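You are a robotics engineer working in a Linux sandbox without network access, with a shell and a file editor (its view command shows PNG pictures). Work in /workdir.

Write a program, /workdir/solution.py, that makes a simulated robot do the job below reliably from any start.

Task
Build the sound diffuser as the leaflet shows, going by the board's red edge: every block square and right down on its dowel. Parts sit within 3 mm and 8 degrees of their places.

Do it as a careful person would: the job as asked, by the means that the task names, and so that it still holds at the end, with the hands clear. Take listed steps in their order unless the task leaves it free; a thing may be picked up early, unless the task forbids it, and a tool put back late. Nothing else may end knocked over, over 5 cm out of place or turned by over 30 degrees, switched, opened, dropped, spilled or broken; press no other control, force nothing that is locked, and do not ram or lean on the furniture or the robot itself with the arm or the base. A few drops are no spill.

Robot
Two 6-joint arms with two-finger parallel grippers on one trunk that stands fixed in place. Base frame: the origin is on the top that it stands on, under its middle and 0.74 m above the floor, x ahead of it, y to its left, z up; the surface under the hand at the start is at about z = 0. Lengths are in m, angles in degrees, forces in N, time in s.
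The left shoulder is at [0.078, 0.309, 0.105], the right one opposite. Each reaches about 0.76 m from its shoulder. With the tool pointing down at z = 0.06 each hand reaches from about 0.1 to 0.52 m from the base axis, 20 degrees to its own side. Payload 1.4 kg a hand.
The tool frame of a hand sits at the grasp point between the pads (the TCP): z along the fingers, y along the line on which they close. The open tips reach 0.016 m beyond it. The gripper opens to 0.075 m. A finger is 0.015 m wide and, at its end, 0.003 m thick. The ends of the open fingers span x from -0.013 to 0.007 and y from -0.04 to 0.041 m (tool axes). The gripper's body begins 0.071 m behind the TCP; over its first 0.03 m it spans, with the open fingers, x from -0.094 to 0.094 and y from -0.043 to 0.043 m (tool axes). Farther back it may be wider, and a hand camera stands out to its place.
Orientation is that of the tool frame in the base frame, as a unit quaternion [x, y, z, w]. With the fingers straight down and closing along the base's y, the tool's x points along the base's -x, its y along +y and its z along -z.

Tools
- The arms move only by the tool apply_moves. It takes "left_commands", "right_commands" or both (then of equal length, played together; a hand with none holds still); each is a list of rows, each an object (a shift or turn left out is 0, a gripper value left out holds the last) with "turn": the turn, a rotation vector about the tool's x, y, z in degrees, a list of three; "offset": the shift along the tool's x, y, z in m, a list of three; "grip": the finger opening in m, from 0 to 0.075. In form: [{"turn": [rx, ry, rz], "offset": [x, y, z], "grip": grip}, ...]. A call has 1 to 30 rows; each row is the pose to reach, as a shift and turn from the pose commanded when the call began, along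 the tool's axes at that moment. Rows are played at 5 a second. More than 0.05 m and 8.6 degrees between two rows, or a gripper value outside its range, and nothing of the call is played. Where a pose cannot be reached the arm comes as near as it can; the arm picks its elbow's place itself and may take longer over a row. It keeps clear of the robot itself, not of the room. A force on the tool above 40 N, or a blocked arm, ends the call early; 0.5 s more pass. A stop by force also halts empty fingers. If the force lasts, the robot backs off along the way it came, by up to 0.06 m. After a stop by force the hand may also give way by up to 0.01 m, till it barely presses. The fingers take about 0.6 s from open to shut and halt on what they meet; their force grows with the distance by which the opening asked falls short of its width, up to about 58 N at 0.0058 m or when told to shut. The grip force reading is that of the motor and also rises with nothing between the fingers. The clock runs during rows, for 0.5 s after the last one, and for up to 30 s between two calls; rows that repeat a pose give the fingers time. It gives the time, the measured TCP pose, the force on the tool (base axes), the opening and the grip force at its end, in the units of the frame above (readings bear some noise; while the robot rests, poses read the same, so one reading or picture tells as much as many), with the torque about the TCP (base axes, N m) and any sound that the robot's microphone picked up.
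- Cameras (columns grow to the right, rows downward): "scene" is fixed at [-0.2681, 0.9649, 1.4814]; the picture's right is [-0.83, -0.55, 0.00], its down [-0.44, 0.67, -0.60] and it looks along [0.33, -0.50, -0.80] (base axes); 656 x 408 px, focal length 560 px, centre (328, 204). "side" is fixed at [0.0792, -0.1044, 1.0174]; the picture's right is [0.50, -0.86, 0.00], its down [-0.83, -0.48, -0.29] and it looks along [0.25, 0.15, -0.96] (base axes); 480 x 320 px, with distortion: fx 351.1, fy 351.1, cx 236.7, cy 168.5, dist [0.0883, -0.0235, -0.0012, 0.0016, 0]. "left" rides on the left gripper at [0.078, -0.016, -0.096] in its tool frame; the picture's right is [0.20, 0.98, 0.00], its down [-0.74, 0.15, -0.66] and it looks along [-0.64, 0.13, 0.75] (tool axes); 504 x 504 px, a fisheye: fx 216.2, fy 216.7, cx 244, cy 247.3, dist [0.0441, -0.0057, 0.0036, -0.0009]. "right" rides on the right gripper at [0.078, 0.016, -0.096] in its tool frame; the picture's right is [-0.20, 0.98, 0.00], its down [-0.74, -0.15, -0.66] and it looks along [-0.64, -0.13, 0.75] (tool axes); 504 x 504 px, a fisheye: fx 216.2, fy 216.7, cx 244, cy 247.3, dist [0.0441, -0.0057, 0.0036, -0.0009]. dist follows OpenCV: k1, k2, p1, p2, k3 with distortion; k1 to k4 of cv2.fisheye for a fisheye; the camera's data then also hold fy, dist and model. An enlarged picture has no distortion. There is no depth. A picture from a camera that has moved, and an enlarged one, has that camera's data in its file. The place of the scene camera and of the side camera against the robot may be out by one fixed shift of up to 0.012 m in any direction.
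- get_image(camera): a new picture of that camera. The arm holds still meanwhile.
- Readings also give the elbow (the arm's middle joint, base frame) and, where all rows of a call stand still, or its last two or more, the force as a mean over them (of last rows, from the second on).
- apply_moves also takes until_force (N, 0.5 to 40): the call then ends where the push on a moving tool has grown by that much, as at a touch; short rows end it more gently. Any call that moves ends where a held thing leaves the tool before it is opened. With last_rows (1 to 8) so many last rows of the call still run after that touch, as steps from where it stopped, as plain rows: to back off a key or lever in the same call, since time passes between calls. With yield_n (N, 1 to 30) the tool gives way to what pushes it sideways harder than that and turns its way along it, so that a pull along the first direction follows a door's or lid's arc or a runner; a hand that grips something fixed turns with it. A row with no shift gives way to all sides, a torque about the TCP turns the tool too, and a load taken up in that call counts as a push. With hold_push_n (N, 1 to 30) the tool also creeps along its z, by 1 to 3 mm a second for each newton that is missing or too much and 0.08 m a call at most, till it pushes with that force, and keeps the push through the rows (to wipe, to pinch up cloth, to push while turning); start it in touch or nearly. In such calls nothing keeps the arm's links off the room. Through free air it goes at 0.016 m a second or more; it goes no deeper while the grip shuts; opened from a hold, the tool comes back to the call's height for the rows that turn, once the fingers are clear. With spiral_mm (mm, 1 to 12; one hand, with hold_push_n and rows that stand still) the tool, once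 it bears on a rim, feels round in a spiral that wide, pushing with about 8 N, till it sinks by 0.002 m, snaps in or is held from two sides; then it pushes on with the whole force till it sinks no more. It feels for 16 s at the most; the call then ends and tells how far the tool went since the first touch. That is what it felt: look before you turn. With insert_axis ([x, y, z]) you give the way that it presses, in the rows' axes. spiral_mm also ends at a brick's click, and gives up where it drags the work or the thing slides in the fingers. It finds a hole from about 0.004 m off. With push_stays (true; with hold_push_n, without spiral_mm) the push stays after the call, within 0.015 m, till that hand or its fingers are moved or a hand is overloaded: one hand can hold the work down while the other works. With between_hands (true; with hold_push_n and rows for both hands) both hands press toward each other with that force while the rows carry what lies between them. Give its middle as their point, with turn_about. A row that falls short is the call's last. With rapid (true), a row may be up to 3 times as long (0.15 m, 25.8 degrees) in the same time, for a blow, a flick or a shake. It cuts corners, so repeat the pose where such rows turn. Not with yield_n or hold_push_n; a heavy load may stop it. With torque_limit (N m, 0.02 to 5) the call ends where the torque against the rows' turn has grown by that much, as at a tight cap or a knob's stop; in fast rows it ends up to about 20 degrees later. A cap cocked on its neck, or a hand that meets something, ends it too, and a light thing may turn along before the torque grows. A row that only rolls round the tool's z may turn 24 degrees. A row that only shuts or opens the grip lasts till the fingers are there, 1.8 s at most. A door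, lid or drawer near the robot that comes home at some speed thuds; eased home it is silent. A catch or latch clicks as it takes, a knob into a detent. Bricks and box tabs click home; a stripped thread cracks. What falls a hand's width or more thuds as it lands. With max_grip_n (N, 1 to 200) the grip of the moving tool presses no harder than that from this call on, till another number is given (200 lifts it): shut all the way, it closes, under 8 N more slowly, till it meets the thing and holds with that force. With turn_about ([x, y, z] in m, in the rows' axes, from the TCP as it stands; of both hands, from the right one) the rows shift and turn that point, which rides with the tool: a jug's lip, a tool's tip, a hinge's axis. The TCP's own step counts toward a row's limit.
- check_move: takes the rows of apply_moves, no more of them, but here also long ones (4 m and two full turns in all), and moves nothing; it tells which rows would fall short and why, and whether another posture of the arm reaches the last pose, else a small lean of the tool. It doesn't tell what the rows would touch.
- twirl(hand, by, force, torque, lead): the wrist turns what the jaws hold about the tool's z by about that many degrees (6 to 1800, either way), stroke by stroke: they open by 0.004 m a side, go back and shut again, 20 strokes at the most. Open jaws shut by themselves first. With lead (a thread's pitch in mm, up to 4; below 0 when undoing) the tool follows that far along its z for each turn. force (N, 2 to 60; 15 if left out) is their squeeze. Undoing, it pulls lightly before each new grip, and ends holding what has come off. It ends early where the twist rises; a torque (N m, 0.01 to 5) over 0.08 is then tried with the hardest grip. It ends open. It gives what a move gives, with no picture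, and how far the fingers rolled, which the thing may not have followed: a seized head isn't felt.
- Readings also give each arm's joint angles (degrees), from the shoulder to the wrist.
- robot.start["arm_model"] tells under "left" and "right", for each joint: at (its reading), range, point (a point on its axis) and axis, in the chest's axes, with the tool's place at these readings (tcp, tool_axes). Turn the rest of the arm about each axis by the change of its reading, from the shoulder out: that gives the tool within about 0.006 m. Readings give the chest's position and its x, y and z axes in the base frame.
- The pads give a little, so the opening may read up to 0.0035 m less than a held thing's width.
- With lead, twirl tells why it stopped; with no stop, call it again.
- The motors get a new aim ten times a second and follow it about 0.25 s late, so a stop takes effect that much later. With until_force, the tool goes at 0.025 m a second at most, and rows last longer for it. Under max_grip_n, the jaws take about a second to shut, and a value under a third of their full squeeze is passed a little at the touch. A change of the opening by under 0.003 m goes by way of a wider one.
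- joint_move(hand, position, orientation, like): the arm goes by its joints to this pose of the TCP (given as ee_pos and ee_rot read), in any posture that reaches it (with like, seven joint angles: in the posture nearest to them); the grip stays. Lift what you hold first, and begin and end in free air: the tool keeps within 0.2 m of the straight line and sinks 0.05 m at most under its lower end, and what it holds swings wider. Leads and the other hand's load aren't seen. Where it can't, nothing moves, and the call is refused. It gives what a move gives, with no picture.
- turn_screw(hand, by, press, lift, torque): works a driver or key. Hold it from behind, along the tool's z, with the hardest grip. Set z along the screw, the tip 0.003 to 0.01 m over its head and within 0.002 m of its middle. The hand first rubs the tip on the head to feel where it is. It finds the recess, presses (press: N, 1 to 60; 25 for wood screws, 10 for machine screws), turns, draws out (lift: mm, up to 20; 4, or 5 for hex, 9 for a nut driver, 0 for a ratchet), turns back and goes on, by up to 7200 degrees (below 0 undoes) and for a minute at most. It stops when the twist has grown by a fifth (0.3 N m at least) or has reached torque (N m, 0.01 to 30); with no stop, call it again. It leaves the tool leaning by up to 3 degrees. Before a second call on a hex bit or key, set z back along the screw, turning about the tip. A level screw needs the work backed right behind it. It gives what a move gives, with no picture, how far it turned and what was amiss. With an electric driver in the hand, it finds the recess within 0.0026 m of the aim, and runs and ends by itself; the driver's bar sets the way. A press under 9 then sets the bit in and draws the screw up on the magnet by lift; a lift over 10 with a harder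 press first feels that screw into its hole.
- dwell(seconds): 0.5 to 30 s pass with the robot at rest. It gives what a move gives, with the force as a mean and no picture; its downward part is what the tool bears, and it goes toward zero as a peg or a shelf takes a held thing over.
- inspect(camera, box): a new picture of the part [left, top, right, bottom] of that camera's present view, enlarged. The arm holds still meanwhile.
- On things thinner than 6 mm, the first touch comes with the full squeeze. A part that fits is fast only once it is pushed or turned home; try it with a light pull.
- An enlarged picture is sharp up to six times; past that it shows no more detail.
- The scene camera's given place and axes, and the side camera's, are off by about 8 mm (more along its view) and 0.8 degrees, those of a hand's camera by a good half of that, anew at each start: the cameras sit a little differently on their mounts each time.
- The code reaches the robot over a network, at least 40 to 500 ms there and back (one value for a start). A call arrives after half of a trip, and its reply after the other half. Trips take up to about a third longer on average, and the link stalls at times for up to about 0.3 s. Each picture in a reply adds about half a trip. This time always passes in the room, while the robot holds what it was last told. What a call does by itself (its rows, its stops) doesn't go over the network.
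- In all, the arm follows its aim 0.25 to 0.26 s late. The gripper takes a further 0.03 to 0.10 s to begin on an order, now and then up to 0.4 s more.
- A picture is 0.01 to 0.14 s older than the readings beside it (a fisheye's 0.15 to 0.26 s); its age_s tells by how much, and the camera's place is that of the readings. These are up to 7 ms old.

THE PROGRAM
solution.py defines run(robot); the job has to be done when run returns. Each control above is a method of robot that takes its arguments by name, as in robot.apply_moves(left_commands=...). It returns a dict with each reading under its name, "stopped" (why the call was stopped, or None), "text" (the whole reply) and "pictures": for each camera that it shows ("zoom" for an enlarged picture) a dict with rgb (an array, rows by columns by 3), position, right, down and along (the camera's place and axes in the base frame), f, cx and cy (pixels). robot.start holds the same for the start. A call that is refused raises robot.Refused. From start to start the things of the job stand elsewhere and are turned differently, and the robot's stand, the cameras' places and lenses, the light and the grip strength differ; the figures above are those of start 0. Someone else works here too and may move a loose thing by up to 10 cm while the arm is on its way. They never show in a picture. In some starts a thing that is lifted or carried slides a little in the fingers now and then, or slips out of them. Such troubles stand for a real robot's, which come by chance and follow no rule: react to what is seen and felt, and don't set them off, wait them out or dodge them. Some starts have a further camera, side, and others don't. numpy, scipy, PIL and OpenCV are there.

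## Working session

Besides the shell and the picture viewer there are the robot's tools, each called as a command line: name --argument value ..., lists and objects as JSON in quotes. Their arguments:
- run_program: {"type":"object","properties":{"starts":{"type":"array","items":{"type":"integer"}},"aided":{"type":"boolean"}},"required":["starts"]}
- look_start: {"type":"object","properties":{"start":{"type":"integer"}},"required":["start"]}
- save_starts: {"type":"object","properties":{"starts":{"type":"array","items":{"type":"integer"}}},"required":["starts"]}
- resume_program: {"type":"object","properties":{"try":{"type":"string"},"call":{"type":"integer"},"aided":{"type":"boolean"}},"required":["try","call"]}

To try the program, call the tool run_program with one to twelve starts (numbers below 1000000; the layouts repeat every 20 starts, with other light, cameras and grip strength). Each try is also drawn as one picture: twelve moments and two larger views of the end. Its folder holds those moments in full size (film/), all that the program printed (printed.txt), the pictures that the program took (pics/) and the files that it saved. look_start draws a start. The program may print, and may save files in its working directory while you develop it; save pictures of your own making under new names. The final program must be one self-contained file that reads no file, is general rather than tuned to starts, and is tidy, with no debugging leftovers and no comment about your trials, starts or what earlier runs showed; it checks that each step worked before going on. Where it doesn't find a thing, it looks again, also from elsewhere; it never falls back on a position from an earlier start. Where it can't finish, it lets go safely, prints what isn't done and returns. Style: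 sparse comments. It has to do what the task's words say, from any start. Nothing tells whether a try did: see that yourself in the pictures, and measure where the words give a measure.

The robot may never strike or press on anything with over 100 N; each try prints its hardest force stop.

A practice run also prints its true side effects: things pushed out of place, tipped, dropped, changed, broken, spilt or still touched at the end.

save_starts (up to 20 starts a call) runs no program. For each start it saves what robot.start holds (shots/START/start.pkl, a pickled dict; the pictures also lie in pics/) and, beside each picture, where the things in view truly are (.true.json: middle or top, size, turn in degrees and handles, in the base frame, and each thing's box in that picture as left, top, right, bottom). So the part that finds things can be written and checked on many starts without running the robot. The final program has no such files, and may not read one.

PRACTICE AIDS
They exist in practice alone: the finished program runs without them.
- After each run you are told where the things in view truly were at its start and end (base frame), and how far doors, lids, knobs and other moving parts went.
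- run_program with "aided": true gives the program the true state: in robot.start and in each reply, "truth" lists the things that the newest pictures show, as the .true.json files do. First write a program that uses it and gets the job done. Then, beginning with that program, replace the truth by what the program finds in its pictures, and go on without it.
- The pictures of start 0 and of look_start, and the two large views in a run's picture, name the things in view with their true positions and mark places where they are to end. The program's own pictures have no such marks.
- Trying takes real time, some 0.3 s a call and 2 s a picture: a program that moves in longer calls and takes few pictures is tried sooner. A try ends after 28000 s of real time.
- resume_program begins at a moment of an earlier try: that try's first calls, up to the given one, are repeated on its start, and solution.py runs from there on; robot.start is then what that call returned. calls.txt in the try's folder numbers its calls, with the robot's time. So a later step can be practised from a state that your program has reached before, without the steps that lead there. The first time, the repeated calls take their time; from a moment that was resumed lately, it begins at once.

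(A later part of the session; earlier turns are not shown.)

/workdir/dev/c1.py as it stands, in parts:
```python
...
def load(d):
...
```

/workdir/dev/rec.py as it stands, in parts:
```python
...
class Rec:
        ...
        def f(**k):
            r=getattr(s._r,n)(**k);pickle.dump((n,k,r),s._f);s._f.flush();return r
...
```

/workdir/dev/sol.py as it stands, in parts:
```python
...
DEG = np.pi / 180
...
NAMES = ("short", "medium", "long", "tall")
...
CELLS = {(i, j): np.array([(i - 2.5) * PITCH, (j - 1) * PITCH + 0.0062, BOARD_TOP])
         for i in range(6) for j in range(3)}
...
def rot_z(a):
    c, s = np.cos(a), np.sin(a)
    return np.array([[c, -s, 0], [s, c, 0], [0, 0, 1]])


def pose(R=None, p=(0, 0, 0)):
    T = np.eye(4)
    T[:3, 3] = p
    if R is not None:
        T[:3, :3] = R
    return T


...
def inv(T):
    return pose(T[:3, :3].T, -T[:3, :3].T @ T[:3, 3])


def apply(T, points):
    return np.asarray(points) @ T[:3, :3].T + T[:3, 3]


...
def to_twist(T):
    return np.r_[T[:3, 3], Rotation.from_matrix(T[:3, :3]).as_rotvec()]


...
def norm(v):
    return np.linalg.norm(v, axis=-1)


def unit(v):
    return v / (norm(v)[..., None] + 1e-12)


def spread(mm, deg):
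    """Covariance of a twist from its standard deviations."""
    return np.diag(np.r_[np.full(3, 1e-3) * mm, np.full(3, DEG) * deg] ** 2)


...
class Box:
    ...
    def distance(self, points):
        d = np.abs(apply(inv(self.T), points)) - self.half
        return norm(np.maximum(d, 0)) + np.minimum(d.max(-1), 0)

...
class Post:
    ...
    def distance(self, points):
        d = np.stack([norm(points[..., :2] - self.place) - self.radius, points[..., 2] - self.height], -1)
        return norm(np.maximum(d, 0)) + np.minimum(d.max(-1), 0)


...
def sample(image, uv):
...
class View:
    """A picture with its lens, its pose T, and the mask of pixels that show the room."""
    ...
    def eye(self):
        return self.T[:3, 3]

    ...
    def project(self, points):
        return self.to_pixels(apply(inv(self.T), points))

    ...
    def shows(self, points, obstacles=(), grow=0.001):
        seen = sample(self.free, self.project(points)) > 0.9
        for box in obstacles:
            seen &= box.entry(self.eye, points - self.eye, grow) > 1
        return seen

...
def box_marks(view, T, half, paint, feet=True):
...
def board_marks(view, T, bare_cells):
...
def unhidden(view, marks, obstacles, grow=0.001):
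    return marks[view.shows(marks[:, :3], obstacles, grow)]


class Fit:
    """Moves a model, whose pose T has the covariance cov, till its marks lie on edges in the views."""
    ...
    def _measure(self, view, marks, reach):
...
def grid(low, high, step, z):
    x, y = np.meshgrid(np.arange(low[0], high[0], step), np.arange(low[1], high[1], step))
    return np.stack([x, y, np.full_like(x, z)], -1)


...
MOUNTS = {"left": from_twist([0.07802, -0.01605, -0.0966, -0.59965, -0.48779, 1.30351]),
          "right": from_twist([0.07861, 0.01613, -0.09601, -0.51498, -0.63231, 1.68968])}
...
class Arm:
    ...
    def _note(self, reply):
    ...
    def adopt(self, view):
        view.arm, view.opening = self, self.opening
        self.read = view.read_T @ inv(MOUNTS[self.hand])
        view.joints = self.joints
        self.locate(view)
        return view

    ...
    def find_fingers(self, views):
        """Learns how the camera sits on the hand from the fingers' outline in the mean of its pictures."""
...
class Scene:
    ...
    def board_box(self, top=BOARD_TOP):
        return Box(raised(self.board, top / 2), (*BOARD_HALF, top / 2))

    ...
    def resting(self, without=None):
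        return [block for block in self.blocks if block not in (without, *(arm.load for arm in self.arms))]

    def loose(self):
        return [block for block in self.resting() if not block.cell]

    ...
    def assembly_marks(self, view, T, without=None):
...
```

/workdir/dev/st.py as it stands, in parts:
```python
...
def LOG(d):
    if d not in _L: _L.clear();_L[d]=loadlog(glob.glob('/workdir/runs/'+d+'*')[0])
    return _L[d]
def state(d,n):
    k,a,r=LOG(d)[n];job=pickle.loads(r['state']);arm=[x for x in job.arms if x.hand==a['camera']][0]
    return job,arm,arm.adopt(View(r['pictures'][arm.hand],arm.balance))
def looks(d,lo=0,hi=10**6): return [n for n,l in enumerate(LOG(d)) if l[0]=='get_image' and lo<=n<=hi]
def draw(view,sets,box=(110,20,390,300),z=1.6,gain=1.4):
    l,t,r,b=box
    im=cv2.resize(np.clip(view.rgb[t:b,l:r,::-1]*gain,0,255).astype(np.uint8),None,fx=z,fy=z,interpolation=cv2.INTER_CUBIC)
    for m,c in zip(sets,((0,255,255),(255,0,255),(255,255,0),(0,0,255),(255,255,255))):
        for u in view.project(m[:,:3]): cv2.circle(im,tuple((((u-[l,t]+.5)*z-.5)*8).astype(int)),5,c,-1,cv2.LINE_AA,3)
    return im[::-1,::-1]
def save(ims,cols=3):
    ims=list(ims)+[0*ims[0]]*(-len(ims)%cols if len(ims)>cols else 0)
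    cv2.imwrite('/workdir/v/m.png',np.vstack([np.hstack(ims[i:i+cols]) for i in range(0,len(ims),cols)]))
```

View /workdir/v/m.png

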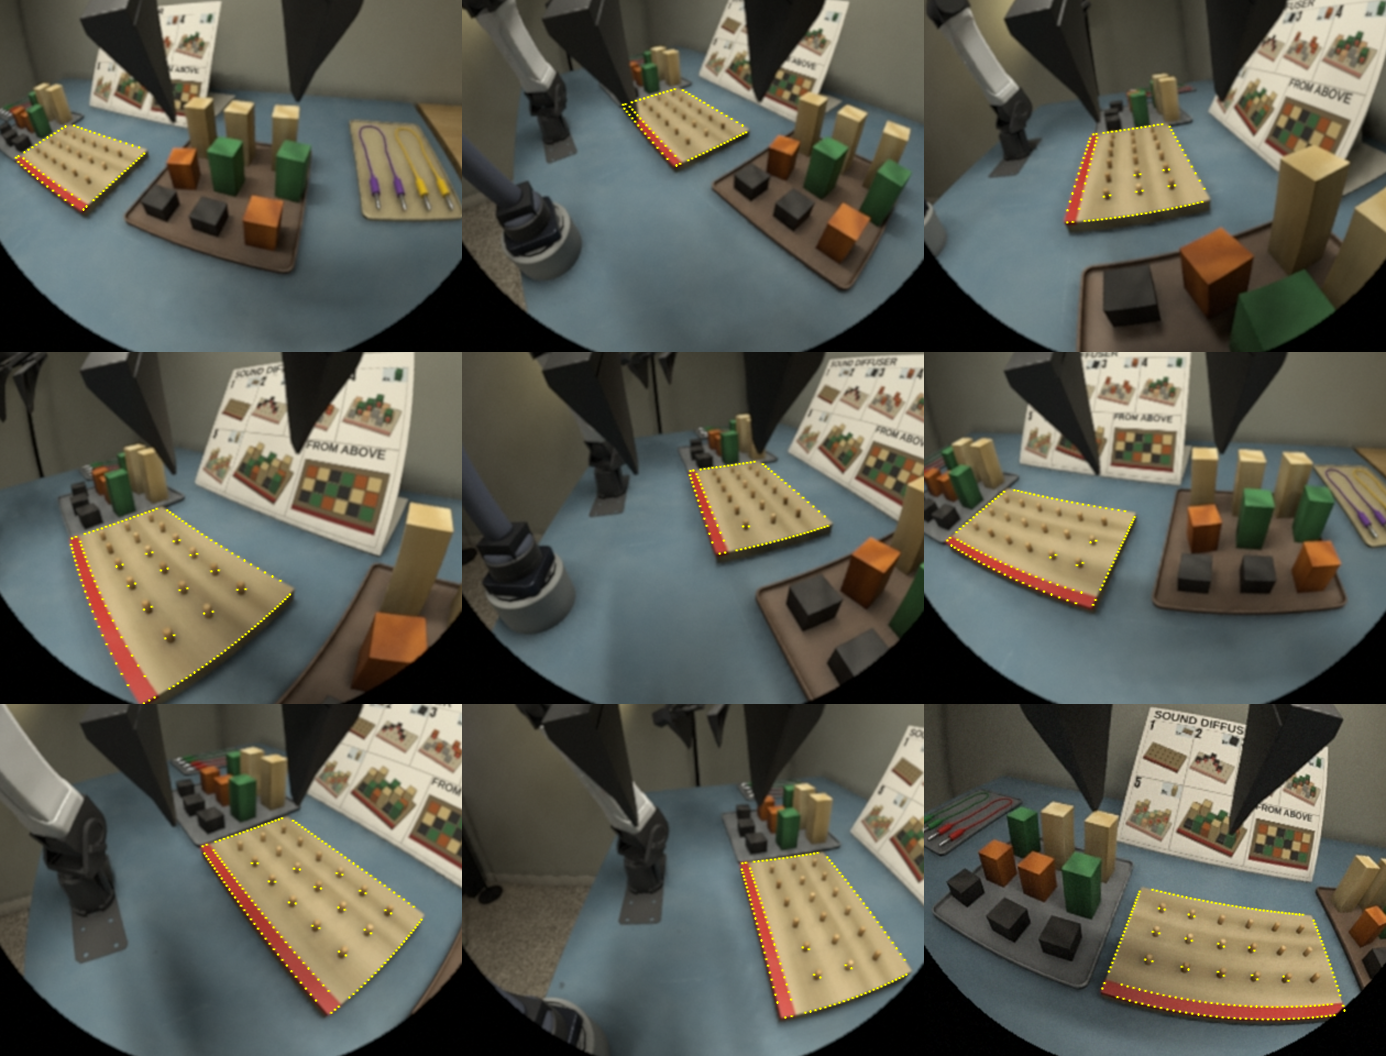

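```bash
cd /workdir/dev; ls ../runs/*/log.pkl | wc -l; nproc; cat > h6.py <<'E'
from st import *
import io,contextlib
from multiprocessing import Pool
def one(d):
  try:
    L=LOG(d);out={'left':[],'right':[]};prev=None;arms={}
    for n in looks(d):
        job=pickle.loads(L[n][2]['state']);arm=[x for x in job.arms if x.hand==L[n][1]['camera']][0];arms[arm.hand]=arm
        if arm.load and prev is not None and prev[0]==1: out[arm.hand].append(to_twist(arm.hold@inv(prev[1]))[:3]*0+(arm.hold-prev[1])[:3,3])
        prev=((prev[0]+1 if prev else 1),arm.hold.copy()) if arm.load else None
    s=''
    for h,a in arms.items():
        if out[h]: s+='%s %s n%2d shift %s mount %s seat %s seatrot %s\n'%(d,h[0],len(out[h]),np.median(out[h],0)*1e3,(a.mount-MOUNTS[h])[:3,3]*1e3,a.errors[15:18]*1e3,a.errors[18:]/DEG)
    return s
  except Exception as e: return d+repr(e)+'\n'
ds=[x.split('/')[-2] for x in sorted(glob.glob('/workdir/runs/*/log.pkl')) if x.split('/')[-2][:3] in('016','017','018','020')]
with Pool(3) as p: print(''.join(p.map(one,ds)))
E
python3 h6.py
```

```text
46
2
016_start33 r n 4 shift [-0.  -0.4 -0.6] mount [-5.  -1.9  4.7] seat [ 3.6 -0.2 -0.9] seatrot [-0.1  0.2 -0.2]
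016_start33 l n12 shift [-0.2  0.1 -0.7] mount [ 1.8 -3.7 -2.9] seat [ 2.3 -0.1 -1.4] seatrot [0.1 0.3 0.1]
016_start34 r n 5 shift [-0.7 -0.2 -0.5] mount [-4.6  4.7  1. ] seat [ 3.2  0.1 -1.5] seatrot [-0.4  0.1 -0.3]
016_start34 l n10 shift [-0.2  0.1 -0.5] mount [-6.3  2.7  6.3] seat [ 1.6  0.3 -1.7] seatrot [-0.   0.1  0. ]
016_start35 r n 5 shift [ 0.1 -0.1  1.3] mount [ 5.2 -0.  -4.9] seat [ 3.3  0.6 -1.7] seatrot [-0.1  0.   0.3]
016_start35 l n12 shift [-0.8  0.3 -0.5] mount [-1.5  1.6 -0.1] seat [ 2.1  0.8 -1.6] seatrot [0.2 0.2 0.3]
016_start36 r n 7 shift [-0.9 -0.3 -0.1] mount [-3.1 -2.8  3.9] seat [ 1.9  0.3 -2.8] seatrot [ 0.1  0.  -0.1]
016_start36 l n 9 shift [-0.6  0.3 -0.5] mount [-0.1  1.5  2.8] seat [ 2.6 -0.  -1.1] seatrot [0.2 0.1 0.3]
016_start37 r n 6 shift [-0.6 -0.2 -0.7] mount [-4.2  4.   7. ] seat [ 2.7 -0.1 -2. ] seatrot [ 0.1  0.2 -0.4]
016_start37 l n11 shift [-0.1  0.1 -0.6] mount [ 0.7 -1.5 -0.4] seat [ 1.5 -0.4 -2.3] seatrot [ 0.6  0.1 -0.1]
016_start39 r n 6 shift [-0.5 -0.2 -1. ] mount [-0.3  3.4 -5.5] seat [ 3.5  0.4 -2. ] seatrot [ 0.  -0.  -0.3]
016_start39 l n10 shift [-0.6  0.1 -0.7] mount [-4.5  5.6  6.3] seat [ 1.4  0.5 -2.1] seatrot [0.1 0.1 0.3]
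016_start40 r n 6 shift [-0.5 -0.5 -0.8] mount [-7.7 -2.1  2.2] seat [ 3.1  0.1 -1. ] seatrot [-0.   0.2 -0.4]
016_start40 l n10 shift [-0.   0.4 -1. ] mount [-7.1  0.8  1.6] seat [ 2.2  0.3 -1.8] seatrot [-0.   0.1 -0.4]
016_start43 r n 6 shift [-0.  -0.2  0.1] mount [-5.6 -3.8  7. ] seat [ 3.8  0.9 -1.8] seatrot [0.  0.1 0.3]
016_start43 l n10 shift [-0.5  0.2  0.4] mount [-1.6 -5.   0.5] seat [ 2.5  0.3 -3. ] seatrot [ 0.2  0.2 -0.3]
016_start58 r n 5 shift [ 0.  -0.1 -0.2] mount [0.1 0.4 5. ] seat [ 3.4  0.7 -1.6] seatrot [0.1 0.2 0. ]
016_start58 l n11 shift [-1.2  0.2 -0.6] mount [-9.  -2.2  0.7] seat [ 1.3  0.2 -0.8] seatrot [0.3 0.1 0.1]
017_start41 r n 1 shift [-0.9 -0.4 -0.5] mount [-0.3  1.4 -5.1] seat [ 3.8  0.2 -1.7] seatrot [-0.1  0.2  0.2]
017_start41 l n16 shift [-0.7  0.3 -0.6] mount [-3.7  8.6  5.1] seat [ 2.2  0.3 -1.5] seatrot [-0.1  0.2 -0.4]
017_start44 r n 5 shift [-2.6 -0.4 -1.7] mount [-11.8  -1.4   3.6] seat [ 1.8 -0.3 -2.7] seatrot [0.1 0.2 0. ]
017_start44 l n11 shift [-0.4  0.2 -0.8] mount [-6.7  4.3  6.5] seat [ 1.8 -0.3 -0.7] seatrot [0.1 0.2 0.1]
017_start50 r n 6 shift [ 0.1 -0.3 -0.2] mount [ 1.2  0.2 -3.8] seat [ 2.9  0.7 -2.1] seatrot [0.1 0.3 0.2]
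017_start50 l n10 shift [-0.5  0.1 -0.2] mount [ 0.5  3.4 -8. ] seat [ 2.   0.1 -2.8] seatrot [ 0.1  0.  -0.2]
017_start51 r n 1 shift [-0.2 -0.1 -0.1] mount [-1.8  1.9  0.4] seat [ 3.7 -0.1 -2.7] seatrot [ 0.  -0.1 -0.2]
017_start51 l n 5 shift [-0.3  0.2 -0.5] mount [-6.8 -0.9  2.3] seat [ 2.2 -0.2 -2.6] seatrot [ 0.1 -0.1  0. ]
017_start52 r n 4 shift [-0.4 -0.1 -1.3] mount [-2.9 -0.4  4.1] seat [ 3.5  0.2 -2.1] seatrot [-0.1  0.1 -0.4]
017_start52 l n 7 shift [-0.9  0.5 -0.2] mount [ 5.4  0.5 -2.2] seat [ 1.6  0.5 -1.4] seatrot [-0.   0.2  0. ]
018_start48 l n18 shift [ 0.1  0.4 -0.1] mount [-6.4  2.3  8.7] seat [ 2.2 -0.  -1.8] seatrot [ 0.   0.1 -0.1]
018_start49 r n 8 shift [-0.6 -0.3 -0.6] mount [-4.  -1.2  2.8] seat [ 3.3  0.1 -1.5] seatrot [0.2 0.1 0.1]
018_start49 l n10 shift [-0.2  0.2 -0.4] mount [-6.9  6.6  3.6] seat [ 2.1  0.7 -1.6] seatrot [ 0.  -0.1 -0. ]
018_start55 r n 7 shift [ 0.3 -0.3 -0.8] mount [-3.8 -1.7  1.2] seat [ 2.6  0.6 -2.2] seatrot [ 0.  -0.1  0.3]
018_start55 l n11 shift [-0.4  0.1 -0.8] mount [ 6.   1.2 -1.2] seat [ 3.4  0.8 -1.8] seatrot [0.2 0.5 0.3]
018_start64 r n 7 shift [-0.3 -0.5 -0.3] mount [-5.4 -3.5  5.9] seat [ 2.8  0.7 -2.9] seatrot [ 0.1 -0.  -0. ]
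018_start64 l n11 shift [-0.8  0.3  0.1] mount [ 1.4  0.1 -5.8] seat [ 1.9  0.4 -1.9] seatrot [ 0.   0.3 -0. ]
018_start78 r n 6 shift [-0.1  0.   0. ] mount [-5.9  3.9  7.4] seat [ 3.3  0.4 -1.5] seatrot [-0.1  0.   0. ]
018_start78 l n12 shift [-0.3  0.3 -0.5] mount [-5.8 -0.2  3.4] seat [ 1.9 -0.1 -0.9] seatrot [0.2 0.2 0.2]
020_start60 r n 7 shift [ 3.3 -0.  -5.4] mount [ 7.7  1.1 -3.5] seat [ 8.4  1.2 -4.4] seatrot [-0.2  0.1 -0.6]
020_start60 l n15 shift [-0.5  0.3 -0.4] mount [-2.8  0.4  5.3] seat [ 2.6  0.5 -1.6] seatrot [ 0.2  0.2 -0.4]
020_start61 r n 4 shift [ 0.2 -0.3  0.1] mount [-0.6  1.5  2.2] seat [ 3.1  0.  -1.2] seatrot [0.1 0.2 0.3]
020_start61 l n14 shift [-0.2  0.4 -0.2] mount [ 1.1  1.2 -4.9] seat [ 1.6 -0.5 -1.6] seatrot [ 0.  -0.2 -0.3]
020_start63 r n 6 shift [-0.7 -0.2  0.8] mount [-0.3  3.9 -1.6] seat [ 2.7  0.9 -1.4] seatrot [0.1 1.  0.3]
020_start63 l n12 shift [-0.4  0.1 -0.6] mount [-6.4  1.6  3.1] seat [ 2.  -0.  -1.7] seatrot [ 0.   0.1 -0.3]
020_start65 r n 5 shift [ 0.2 -0.3 -1.4] mount [-2.9  0.6  6.8] seat [ 3.9  0.4 -1.6] seatrot [-0.   0.4  0.3]
020_start65 l n14 shift [-0.8  0.2 -0.5] mount [-0.4  3.2  8.6] seat [ 2.8  0.8 -2. ] seatrot [-0.   0.1 -0.2]
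020_start75 r n 6 shift [-0.1 -0.2 -0.3] mount [-2.8  2.8  6.7] seat [ 2.9  0.7 -2.2] seatrot [-0.1 -0.2  0.3]
020_start75 l n13 shift [-0.4  0.3 -0.3] mount [ 2.2 -0.9 -0.5] seat [ 2.9  1.  -2.3] seatrot [-0.   0.3  0.3]
```

```bash
cd /workdir/dev; cat > h7.py <<'E'
from st import *
import io,contextlib
np.set_printoptions(precision=2)
def setp(v,p,base):
    v.focal=base[0]*(1+p[0]/100+np.array([1,-1])*p[4]/100);v.centre=base[1]+p[2:4];v.dist=[base[2][0]+p[1]/100]+base[2][1:]
for d in sys.argv[1:]:
  L=LOG(d);ns=looks(d);n1=[n for n in ns if pickle.loads(L[n][2]['state']).clutter][0];job1=pickle.loads(L[n1][2]['state'])
  for hand in('right','left'):
    items=[];arm=[a for a in job1.arms if a.hand==hand][0];arm.drift=np.eye(4);cells=np.array(list(CELLS.values()))
    for n in ns:
        if L[n][1]['camera']!=hand or len(items)>20: continue
        if n<n1:
            v=arm.adopt(View(L[n][2]['pictures'][hand],arm.balance))
            if v.shows(apply(job1.board,cells)).mean()>.6 and norm(v.eye-job1.board[:3,3])<.56: items.append([v,lambda v,P:unhidden(v,board_marks(v,P,CELLS),()),job1.board])
        else:
            job,a,v=state(d,n)
            if a.load and job.board_box(1).distance(a.T[:3,3])<0: items.append([v,job.assembly_marks,job.board])
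    base=(items[0][0].focal.copy(),items[0][0].centre.copy(),list(items[0][0].dist));p=np.zeros(5)
    for it in range(4):
        A=np.eye(6)*1e-3;b=np.zeros(6);rs=[]
        for item in items:
            v,mk,T=item;setp(v,p,base);f=Fit([v],mk,T,spread(8,2),(8,4,2) if it==0 else (2,2));item[2]=f.T
            m=mk(v,f.T);J,off,w=f._measure(v,m,2);i=w.argmax(1);o=off[np.arange(len(i)),i];w=w.max(1)*np.exp(-o**2/2/.45**2);rs+=list(np.minimum(o**2,.5))
            uv=v.project(m[:,:3]);nrm=unit(v.project(m[:,:3]+1e-5*m[:,3:6])-uv)[:,::-1]*[1,-1];nrm*=np.where(((v.project(m[:,:3]+1e-5*m[:,6:9])-uv)*nrm).sum(1)>0,-1,1)[:,None]
            K=[]
            for e in np.eye(5): setp(v,p+.01*e,base);K.append(((v.project(m[:,:3])-uv)*nrm).sum(1)/.01)
            K=np.array(K+[np.ones(len(o))]).T;JW=J*w[:,None];S=np.linalg.inv(J.T@JW);C=K.T@JW
            A+=K.T@(K*w[:,None])-C@S@C.T;b+=K.T@(w*o)-C@S@(JW.T@o)
        x=np.linalg.solve(A,b);p+=x[:5]
        if it==0: r0=np.sqrt(np.mean(rs))
    print(d,hand,'f%% k1%% cx cy asp',p,'bias',x[5].round(2),'sd',np.sqrt(np.diag(np.linalg.inv(A)))*.3,'rms',round(r0,3),round(np.sqrt(np.mean(rs)),3),L[ns[0]][2]['pictures'].get('right',{}).get('age_s'))
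E
python3 h7.py 020_start60 020_start61 018_start49
```

```text
020_start60 right f%% k1%% cx cy asp [ 4.74 -0.87 -2.46 13.02 -0.94] bias -0.07 sd [0.58 0.23 1.4  1.87 0.16 0.02] rms 0.283 0.551 0.225
020_start60 left f%% k1%% cx cy asp [-0.43  0.13  0.68 -0.03  0.19] bias 0.03 sd [0.06 0.03 0.26 0.16 0.02 0.01] rms 0.253 0.245 0.225
020_start61 right f%% k1%% cx cy asp [0.08 0.01 0.47 2.7  0.11] bias 0.02 sd [0.1  0.04 0.4  0.39 0.03 0.01] rms 0.255 0.25 0.203
020_start61 left f%% k1%% cx cy asp [-0.9   0.28 -2.28  0.13  0.31] bias 0.02 sd [0.07 0.03 0.3  0.18 0.02 0.01] rms 0.293 0.279 0.203
018_start49 right f%% k1%% cx cy asp [ 0.03 -0.1   0.21 -0.64  0.13] bias 0.04 sd [0.06 0.03 0.27 0.21 0.02 0.01] rms 0.275 0.27 0.181
018_start49 left f%% k1%% cx cy asp [-0.05  0.07 -1.25  2.21  0.11] bias 0.01 sd [0.07 0.04 0.32 0.3  0.02 0.01] rms 0.293 0.289 0.181
```

```bash
cd /workdir/dev; cat > h8.py <<'E'
from st import *
import io,contextlib
d=sys.argv[1];hand=sys.argv[2];L=LOG(d);ns=looks(d);S={n:pickle.loads(L[n][2]['state']) for n in ns}
A=lambda n:[a for a in S[n].arms if a.hand==hand][0]
B=[t for r in L for t in r[2].get('truth') or [] if 'board' in t['name']][0]
for a,b,c in zip(ns,ns[1:],ns[2:]):
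    if not A(a).load and A(b).load and A(c).load:
        job=S[b];W=job.board@inv(pose(rot_z(B['yaw']*DEG),np.array(B['centre'])*[1,1,0]))
        arm=A(b);arm.drift=np.eye(4);h0=arm.hold;h1=A(c).hold;print(NAMES[arm.load.kind],'hold shift',(h1-h0)[:3,3]*1e3)
        for n in range(a-1,b+3):
            r=L[n][2]
            if hand+'_ee_pos' not in r: continue
            arm._note(r);p=(arm.T@h0)[:3,3] if r[hand+'_gripper_width']<.04 else arm.load.middle
            t=min((apply(W,t['centre']) for t in r['truth'] if 'block' in t['name']),key=lambda x:norm(x-p))
            print(' ',n,r[hand+'_gripper_width'],arm.joints/DEG,'true-pickest',(t-p)*1e3,'true-refit',(t-(arm.T@h1)[:3,3])*1e3)
E
python3 h8.py 020_start60 right | head -44
```

```text
short hold shift [ 3.3 -0.2 -5.1]
  73 0.0559 [ 45.5   4.4 109.3  49.9  13.7  48.5] true-pickest [-1.7  0.5  0.3] true-refit [  4.2   1.  -58.6]
  75 0.0559 [ 45.4   5.6 112.1  46.3  13.8  49.4] true-pickest [-1.7  0.5  0.3] true-refit [  3.3   0.2 -41.3]
  76 0.0559 [ 45.5   8.1 118.3  37.5  13.8  49.5] true-pickest [-1.7  0.5  0.3] true-refit [ 3.1  0.6 -3.4]
  77 0.0375 [ 45.4   8.2 118.4  37.3  13.8  49.4] true-pickest [-1.8 -0.2  1. ] true-refit [ 3.  -0.2 -2.7]
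  78 0.0375 [ 45.5   6.7 115.6  41.6  13.9  49.5] true-pickest [-2.3 -1.1  0.8] true-refit [ 2.6 -1.1 -2.9]
  79 0.0375 [ 61.4  34.6  67.6  56.8  -8.8 -20.2] true-pickest [ 1.2 -0.9  0.4] true-refit [ 1.3  3.9 -3.3]
  81 0.0375 [ 62.   36.6  70.   53.1  -8.7 -20.3] true-pickest [ 1.4 -0.5  1.6] true-refit [ 1.4  4.2 -2.2]
  82 0.0375 [ 62.2  36.8  69.7  53.4  -8.4 -20.2] true-pickest [ 0.7 -0.4  1. ] true-refit [ 0.8  4.3 -2.8]
medium hold shift [ 2.8 -0.5 -3.7]
  185 0.0564 [ 17.8 -14.9 124.2  49.8   5.5  21.1] true-pickest [ 0.9 -0.9 -1.5] true-refit [  3.2   0.4 -58.1]
  187 0.0564 [ 18.1 -14.6 127.6  46.1   5.6  21.4] true-pickest [ 0.9 -0.9 -1.5] true-refit [  4.3  -0.4 -42.1]
  188 0.0564 [ 18.4 -12.5 135.   36.6   5.7  21.6] true-pickest [ 0.9 -0.9 -1.5] true-refit [ 4.8 -0.8 -4. ]
  189 0.037 [ 18.6 -12.5 135.1  36.5   6.   21.8] true-pickest [-0.2 -2.3 -0.9] true-refit [ 3.7 -1.8 -3.5]
  190 0.037 [ 18.4 -13.8 131.9  41.    6.   21.9] true-pickest [-0.1 -2.  -1.5] true-refit [ 3.8 -1.6 -4.1]
  191 0.037 [ 54.2  30.7  67.2  62.5 -10.9 -27.2] true-pickest [-0.8 -0.2 -0.5] true-refit [-1.   3.7 -3.1]
  193 0.037 [ 54.   31.   72.1  56.9 -11.7 -27.6] true-pickest [-1.  -0.2 -0.5] true-refit [-1.3  3.8 -3.1]
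  194 0.037 [ 54.1  31.3  75.4  53.2 -11.6 -27.5] true-pickest [-0.9  0.1 -0.3] true-refit [-1.2  4.  -2.9]
long hold shift [ 3.1 -0.4 -5.8]
  370 0.0559 [ 11.4  -6.3 114.   42.4  10.3  23.5] true-pickest [ 0.6  1.  -1.1] true-refit [  7.2   0.  -58.6]
  372 0.0559 [ 11.3  -5.8 116.8  38.9  10.1  23.1] true-pickest [ 0.6  1.  -1.1] true-refit [  5.8   0.1 -44.1]
  373 0.0559 [ 11.4  -4.  124.4  29.5  10.   23. ] true-pickest [ 0.6  1.  -1.1] true-refit [ 6.1  0.3 -4.7]
  374 0.037 [ 11.4  -4.  124.5  29.4   9.9  22.7] true-pickest [ 0.6  0.8 -0.8] true-refit [ 6.2  0.1 -4.3]
  375 0.037 [ 11.4  -5.1 121.3  34.1   9.9  22.7] true-pickest [ 0.6 -0.2 -0.4] true-refit [ 6.1 -0.9 -3.9]
  376 0.037 [65.  26.3 63.  75.9 26.9 68.1] true-pickest [-3.6 -1.6  1.4] true-refit [ 2.  -1.6 -2.1]
  378 0.037 [64.4 25.5 70.2 68.8 27.7 67.8] true-pickest [-3.2 -1.7  0. ] true-refit [ 2.5 -1.6 -3.4]
  379 0.037 [64.5 24.9 72.1 67.2 28.6 67.7] true-pickest [-3.9 -0.9  1.3] true-refit [ 1.9 -0.9 -2.1]
tall hold shift [ 3.4  0.1 -5.4]
  575 0.0564 [10.7  6.1 95.8 46.1  3.  10.1] true-pickest [  7.1 146.2  -1.9] true-refit [ 13.7 147.8 -59.1]
  577 0.0564 [11.2  6.3 99.1 42.6  4.2 12. ] true-pickest [  7.1 146.2  -1.9] true-refit [ 12.6 146.  -43.8]
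  578 0.0564 [ 11.2   7.2 107.1  33.9   4.2  12. ] true-pickest [  7.1 146.2  -1.9] true-refit [ 12.7 146.5  -4.9]
  579 0.0373 [ 11.2   7.3 107.2  33.7   4.2  12.3] true-pickest [  7.  146.3  -0.8] true-refit [ 12.6 146.3  -3.8]
  580 0.0373 [ 11.2   7.  103.4  38.1   4.3  12.3] true-pickest [  7.  146.8 -17.8] true-refit [ 12.6 146.8 -20.9]
  581 0.0373 [ 47.   33.4  47.1  73.  -19.4 -32.1] true-pickest [ -40.8    4.7 -107. ] true-refit [ -40.4   10.3 -110. ]
  583 0.0373 [ 47.3  31.5  56.4  64.6 -19.4 -31.7] true-pickest [ -0.2  35.9 -81.6] true-refit [  0.2  41.5 -84.6]
  584 0.0373 [ 47.4  30.2  59.9  62.2 -19.4 -31.4] true-pickest [  1.7  36.6 -75.7] true-refit [  2.1  42.3 -78.7]
tall hold shift [ 3.5  0.3 -6.5]
  659 0.0561 [23.4 12.5 88.3 50.2 12.5 27.7] true-pickest [ 2.6 74.  -1.8] true-refit [ 12.6  71.6 -57.4]
  661 0.0561 [22.9 13.  90.7 47.1 12.4 27.7] true-pickest [ 2.6 74.  -1.8] true-refit [  8.5  73.6 -43.9]
  662 0.0561 [23.  13.5 98.8 38.5 12.4 27.9] true-pickest [ 2.6 74.  -1.8] true-refit [ 8.8 73.3 -5.7]
  663 0.0373 [23.  13.5 99.2 38.1 12.7 28.1] true-pickest [ 2.8 75.  -0. ] true-refit [ 9.  74.1 -4. ]
  664 0.0373 [22.9 13.1 95.7 42.3 12.7 28. ] true-pickest [  3.2  75.7 -17.6] true-refit [  9.4  74.8 -21.6]
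  665 0.0373 [ 47.2  33.7  46.5  73.4 -19.  -32. ] true-pickest [ -40.3    4.7 -106.4] true-refit [ -39.5   10.8 -110.4]
  667 0.0373 [ 47.4  31.8  56.4  64.5 -19.3 -32. ] true-pickest [ -0.6  35.4 -79.6] true-refit [  0.1  41.6 -83.4]
```

```bash
cd /workdir/dev; cat > h9.py <<'E'
from st import *
import io,contextlib
d=sys.argv[1];hand=sys.argv[2];L=LOG(d);ims=[]
for n in [n for n in looks(d) if L[n][1]['camera']==hand][:int(sys.argv[3])]:
    job,arm,view=state(d,n);print(n,view.opening,bool(arm.load),L[n][2]['pictures'][hand]['age_s'],end='');arm.find_fingers([view])
    if n in eval(sys.argv[4]): ims.append(draw(view,[job.assembly_marks(view,job.board)]+[np.vstack([unhidden(view,box_marks(view,b.T,b.half,b.kind),job.resting(b)) for b in job.loose()])],box=(0,0,504,504),z=1.6,gain=1.2))
save(ims,2)
E
python3 h9.py 020_start60 right 28 "(74,83)"
```

```text
5 0.075 False 0.225  fingers right 0.97 [-7.9 -1.2  3.6]
7 0.075 False 0.219  fingers right 0.96 [-7.9 -1.1  3.4]
9 0.075 False 0.228  fingers right 0.93 [-7.9 -1.2  3.5]
36 0.075 False 0.212  fingers right 0.95 [-8.  -1.2  3.6]
38 0.075 False 0.227  fingers right 0.97 [-8.  -1.2  3.7]
40 0.075 False 0.209  fingers right 0.95 [-8.1 -1.2  4.2]
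42 0.075 False 0.226  fingers right 0.97 [-8.  -1.2  3.7]
44 0.075 False 0.208  fingers right 0.97 [-8.  -1.2  3.7]
46 0.075 False 0.213  fingers right 0.97 [-8.  -1.2  3.7]
48 0.0559 False 0.212  fingers right 0.95 [-7.3 -1.1  2.9]
51 0.0559 False 0.2  fingers right 0.97 [-7.4 -1.   2.8]
53 0.0559 False 0.206  fingers right 0.96 [-7.4 -1.   2.8]
55 0.0559 False 0.201  fingers right 0.94 [-7.7 -1.2  3.2]
74 0.0559 False 0.23  fingers right 0.94 [-7.3 -1.   2.6]
80 0.0375 True 0.206  fingers right 0.78 [-7.3 -1.1  2.6]
83 0.0375 True 0.211  fingers right 0.72 [-7.3 -1.   2.5]
88 0.0375 True 0.218  fingers right 0.74 [-7.4 -1.1  2.8]
92 0.0375 True 0.217  fingers right 0.75 [-7.1 -0.9  2.2]
101 0.0504 False 0.197  fingers right 0.95 [-7.6 -1.   2.9]
186 0.0564 False 0.217  fingers right 0.94 [-7.6 -1.1  3.1]
192 0.037 True 0.208  fingers right 0.64 [-6.6 -0.9  1.3]
195 0.037 True 0.23  fingers right 0.65 [-6.  -0.5  0.4]
200 0.037 True 0.213  fingers right 0.67 [-6.6 -1.   1.5]
203 0.037 True 0.212  fingers right 0.65 [-6.4 -0.8  1. ]
214 0.037 True 0.216  fingers right 0.68 [-6.6 -1.   1.5]
217 0.037 True 0.215  fingers right 0.66 [-6.5 -0.8  1.1]
235 0.037 True 0.222  fingers right 0.68 [-6.7 -1.   1.6]
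238 0.037 True 0.208  fingers right 0.67 [-6.5 -0.9  1.3]
```

View /workdir/v/m.png

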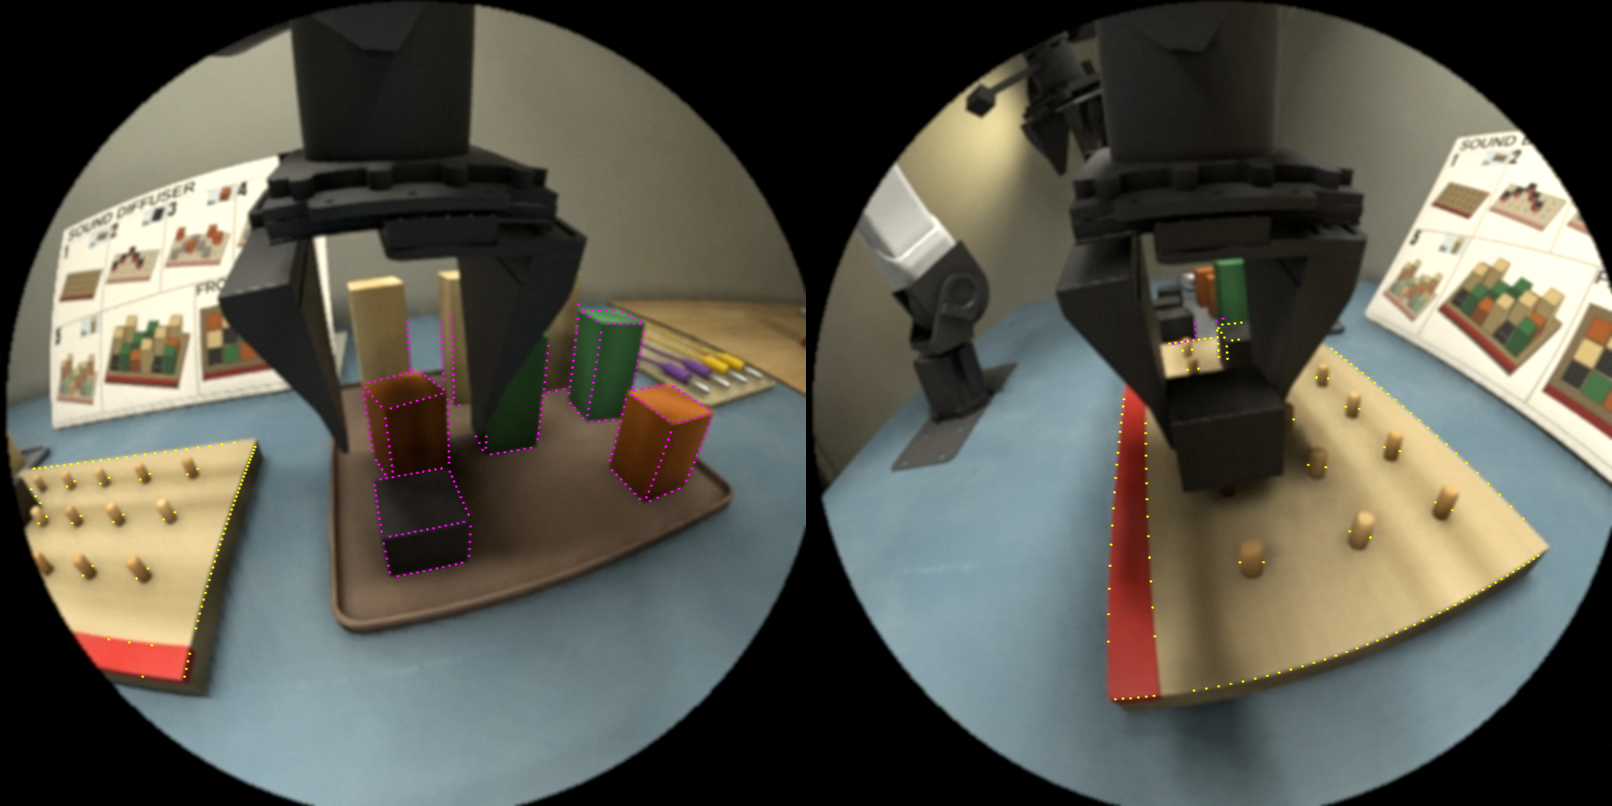

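```bash
cd /workdir/dev; cat > h10.py <<'E'
from st import *
import io,contextlib
np.set_printoptions(precision=2)
d,hand=sys.argv[1:3];L=LOG(d);ns=looks(d);S={n:pickle.loads(L[n][2]['state']) for n in ns}
A=lambda n:[a for a in S[n].arms if a.hand==hand][0]
ims=[]
for a,b in zip(ns,ns[1:]):
    if not A(a).load and A(b).load:
        job,arm,v=state(d,b);T=v.T@inv(arm.mount)@arm.hold;h=arm.load.half
        # straighten: pinhole view at the block's near face
        e=apply(inv(T),v.eye);i=np.abs(e[:2]).argmax();ax=np.eye(3);g=grid((-.03,-.065),(.03,.065),.0002,0)
        P=np.sign(e[i])*h[i]*ax[i]+g[...,:1]*np.cross(ax[2],np.sign(e[i])*ax[i])-g[...,1:2]*ax[2]
        im=np.clip(sample(v.rgb,v.project(apply(T,P)))*1.7,0,255).astype(np.uint8)[...,::-1].copy()
        cv2.rectangle(im,(55,int(325-h[2]/.0002)),(245,int(325+h[2]/.0002)),(0,255,255),1);ims.append(im);print(b,e*1e3)
cv2.imwrite('/workdir/v/%s.png'%sys.argv[3],np.hstack(ims[:5]))
E
python3 h10.py 020_start60 right a; python3 h10.py 016_start35 right b; python3 -c "
import cv2,numpy as np
cv2.imwrite('/workdir/v/m.png',np.vstack([cv2.imread('/workdir/v/%s.png'%x) for x in 'ab']))"
```

```text
80 [-119.47   17.24   75.46]
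192 [-119.53   17.24   76.61]
377 [ 17.24 129.96  67.2 ]
456 [ 17.24  -1.49 139.69]
519 [ 17.24 145.22  -3.7 ]
582 [-130.16   17.24   79.39]
654 [-11.03 -17.24 139.03]
666 [-129.82   17.24   80.61]
723 [-135.47   17.24   61.39]
770 [-135.02   17.24   61.15]
54 [-117.41   16.13   78.34]
78 [-117.76   16.13   78.71]
226 [ -16.13 -117.51  103.9 ]
241 [-128.42   16.13   82.07]
290 [-128.84   16.13   95.13]
308 [-135.19   16.13   75.37]
```

View /workdir/v/m.png

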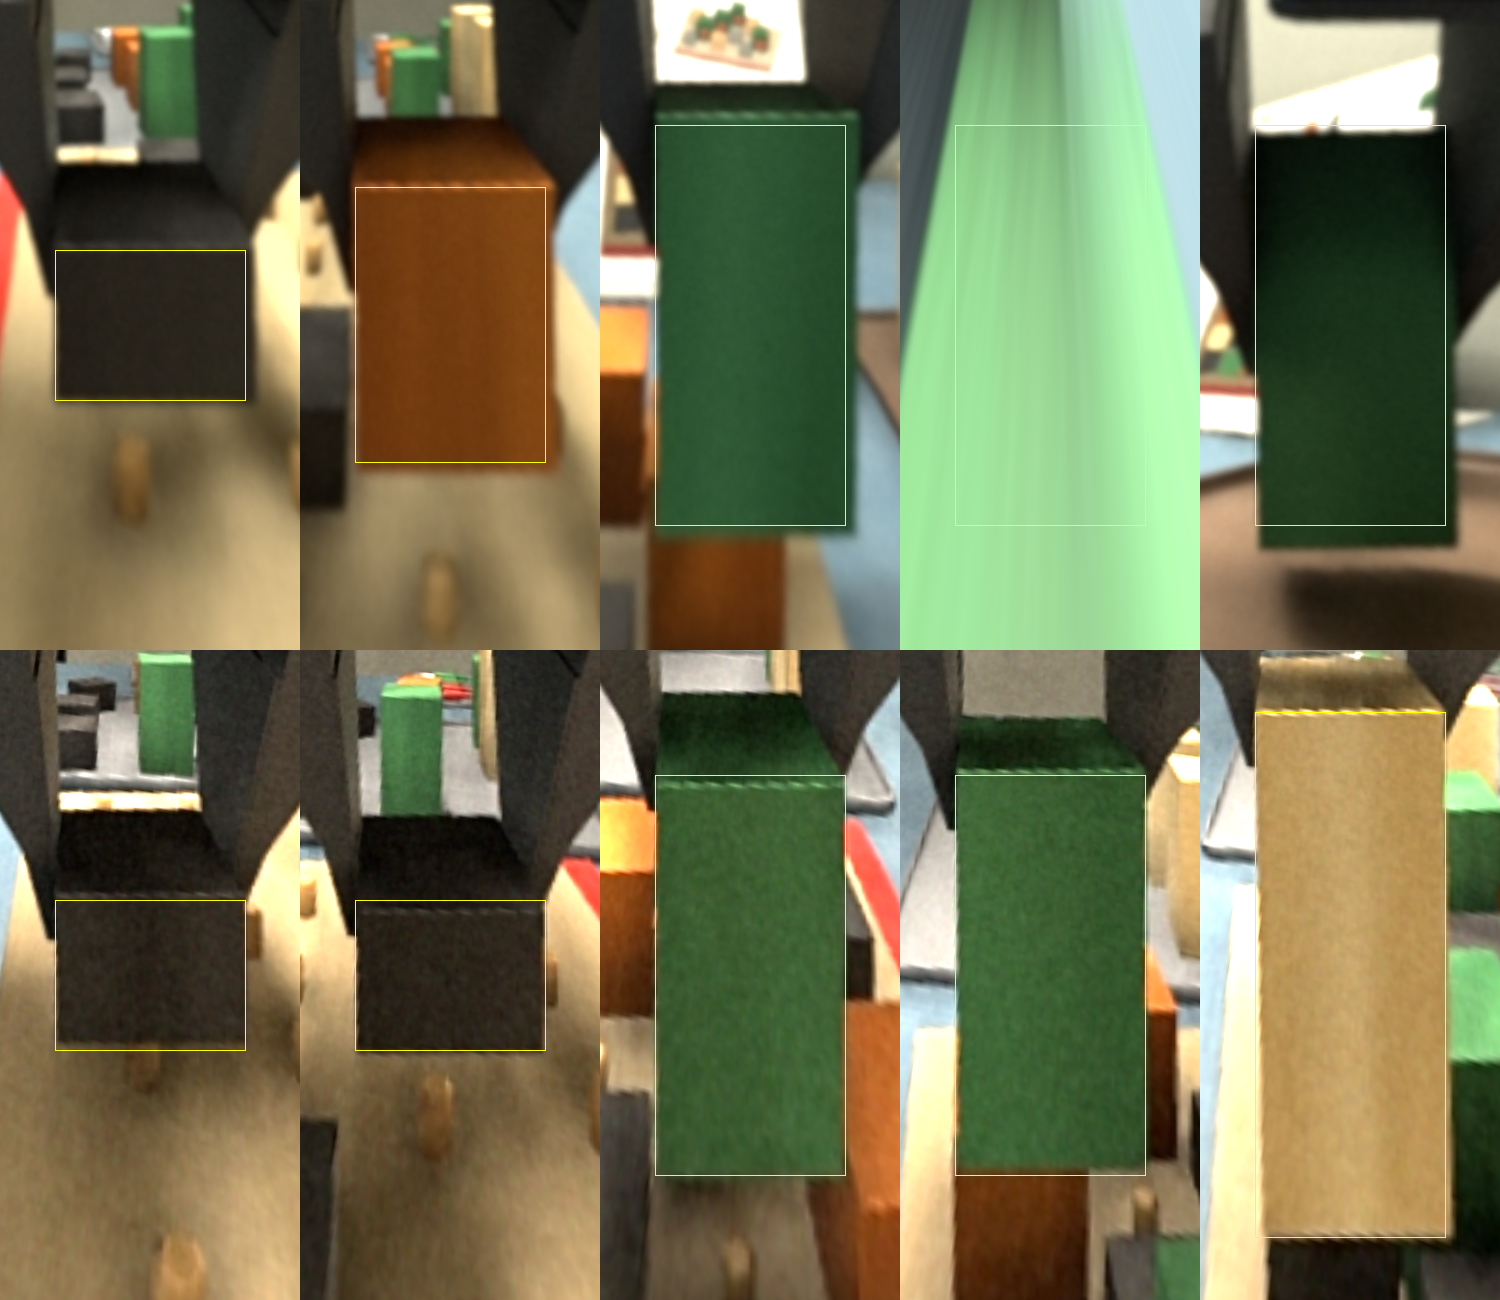

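```bash
cd /workdir/dev; cat > h11.py <<'E'
from st import *
for f in sorted(glob.glob('/workdir/runs/*/log.pkl'))+sorted(glob.glob('/workdir/shots/*/start.pkl')):
    s=pickle.load(open(f,'rb'));s=s[2] if isinstance(s,tuple) else s
    for h in('left','right'):
        if h not in s['pictures']: continue
        v=View(s['pictures'][h]);T=pose(Rotation.from_quat(s[h+'_ee_rot']).as_matrix(),s[h+'_ee_pos']);M=inv(T)@v.T
        e=np.r_[(M-MOUNTS[h])[:3,3]*1e3,to_twist(inv(MOUNTS[h])@M)[3:]/DEG]
        if norm(e[:3])>1.8 or norm(e[3:])>1: print(f,h,e)
E
python3 h11.py; ls ../shots | wc -l;  cat > h12.py <<'E'
from st import *
for d in sys.argv[1:]:
  L=LOG(d);E={'left':[],'right':[]}
  for n in looks(d):
    r=L[n][2];job=pickle.loads(r['state']);arm=[x for x in job.arms if x.hand==L[n][1]['camera']][0];M=inv(arm.read)@View(r['pictures'][arm.hand]).T
    E[arm.hand].append(np.r_[(M-MOUNTS[arm.hand])[:3,3]*1e3,to_twist(inv(MOUNTS[arm.hand])@M)[3:]/DEG])
  for h in E: print(d,h,np.median(E[h],0),np.std(E[h],0))
print([k for k in r]);print(r['text'][:900])
E
python3 h12.py 020_start60 017_start44 020_start61
```

```text
/workdir/runs/017_start44/log.pkl right [ 2.2  0.5  2.6 -0.   0.1 -0. ]
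/workdir/runs/019_start60/log.pkl right [-4.  -0.9  4.9 -0.1 -0.1 -0. ]
/workdir/runs/020_start60/log.pkl right [-4.  -0.9  4.9 -0.1 -0.1 -0. ]
/workdir/shots/4/start.pkl right [-1.1 -0.5  1.4 -0.   0.  -0.1]
/workdir/shots/9/start.pkl right [ 0.9  0.5  1.8 -0.   0.  -0.1]
20
020_start60 left [ 0.2  0.1 -0.2 -0.1 -0.1 -0.1] [0.2 0.2 0.2 0.  0.  0.1]
020_start60 right [-4.  -0.8  4.6  0.  -0.1 -0.1] [0.3 0.2 0.2 0.1 0.  0. ]
017_start44 left [-0.  -0.4 -0.  -0.   0.1  0. ] [0.2 0.2 0.2 0.  0.  0.1]
017_start44 right [ 2.3  0.7  2.4 -0.   0.1  0. ] [0.2 0.2 0.2 0.  0.  0. ]
020_start61 left [ 0.1 -0.4 -0.1 -0.   0.   0.1] [0.2 0.2 0.2 0.1 0.  0. ]
020_start61 right [-0.4  0.1 -0.  -0.   0.   0. ] [0.3 0.2 0.2 0.1 0.  0.1]
['stopped', 'text', 'taken', 'truth', 'pictures', 'real', 'state']
taken
```

```bash
cd /workdir/dev; cat > h12.py <<'E'
from st import *
for d in sys.argv[1:]:
  L=LOG(d);E={'left':[],'right':[]}
  for n in looks(d):
    r=L[n][2];job=pickle.loads(r['state']);arm=[x for x in job.arms if x.hand==L[n][1]['camera']][0];M=inv(arm.read)@View(r['pictures'][arm.hand]).T
    E[arm.hand].append(np.r_[(M-MOUNTS[arm.hand])[:3,3]*1e3,to_twist(inv(MOUNTS[arm.hand])@M)[3:]/DEG])
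  for h in E: print(d,h,np.median(E[h],0),np.abs(E[h]-np.median(E[h],0)).max(0))
E
python3 h12.py 020_start60 020_start65 020_start63 018_start49 018_start78 016_start33;  grep -n "read_T" ../src/*.py
```

```text
020_start60 left [ 0.2  0.1 -0.2 -0.1 -0.1 -0.1] [0.6 0.6 0.5 0.2 0.2 0.2]
020_start60 right [-4.  -0.8  4.6  0.  -0.1 -0.1] [0.8 0.6 0.8 0.2 0.1 0.1]
020_start65 left [ 0.3 -0.5 -0.2  0.  -0.1  0.1] [0.8 0.6 0.5 0.2 0.1 0.1]
020_start65 right [-0.4  0.2  0.2  0.  -0.1  0.1] [0.9 0.6 0.5 0.1 0.1 0.1]
020_start63 left [ 0.1  0.2 -0.2 -0.   0.   0. ] [0.7 0.7 0.8 0.1 0.1 0.1]
020_start63 right [ 0.2 -0.   0.  -0.1  0.  -0. ] [1.2 0.7 0.5 0.1 0.1 0.2]
018_start49 left [-0.  -0.1 -0.   0.   0.   0. ] [0.6 0.7 0.5 0.2 0.1 0.2]
018_start49 right [-0.1  0.2 -0.  -0.   0.   0. ] [0.5 0.4 0.5 0.1 0.1 0.1]
018_start78 left [-0.2 -0.2 -0.1  0.  -0.  -0. ] [1.1 0.7 0.5 0.1 0.1 0.1]
018_start78 right [-0.1  0.4  0.2  0.   0.   0. ] [0.6 0.4 0.5 0.1 0.1 0.1]
016_start33 left [ 0.2 -0.6 -0.2  0.   0.   0. ] [0.9 0.8 0.5 0.1 0.1 0.1]
016_start33 right [-0.2 -0.   0.3 -0.   0.   0. ] [1.  0.6 0.5 0.2 0.1 0.1]
../src/2_vision.py:27:        self.T = self.read_T = pose(u @ vt, picture["position"])
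../src/3_arm.py:241:        self.read = view.read_T @ inv(MOUNTS[self.hand])
```

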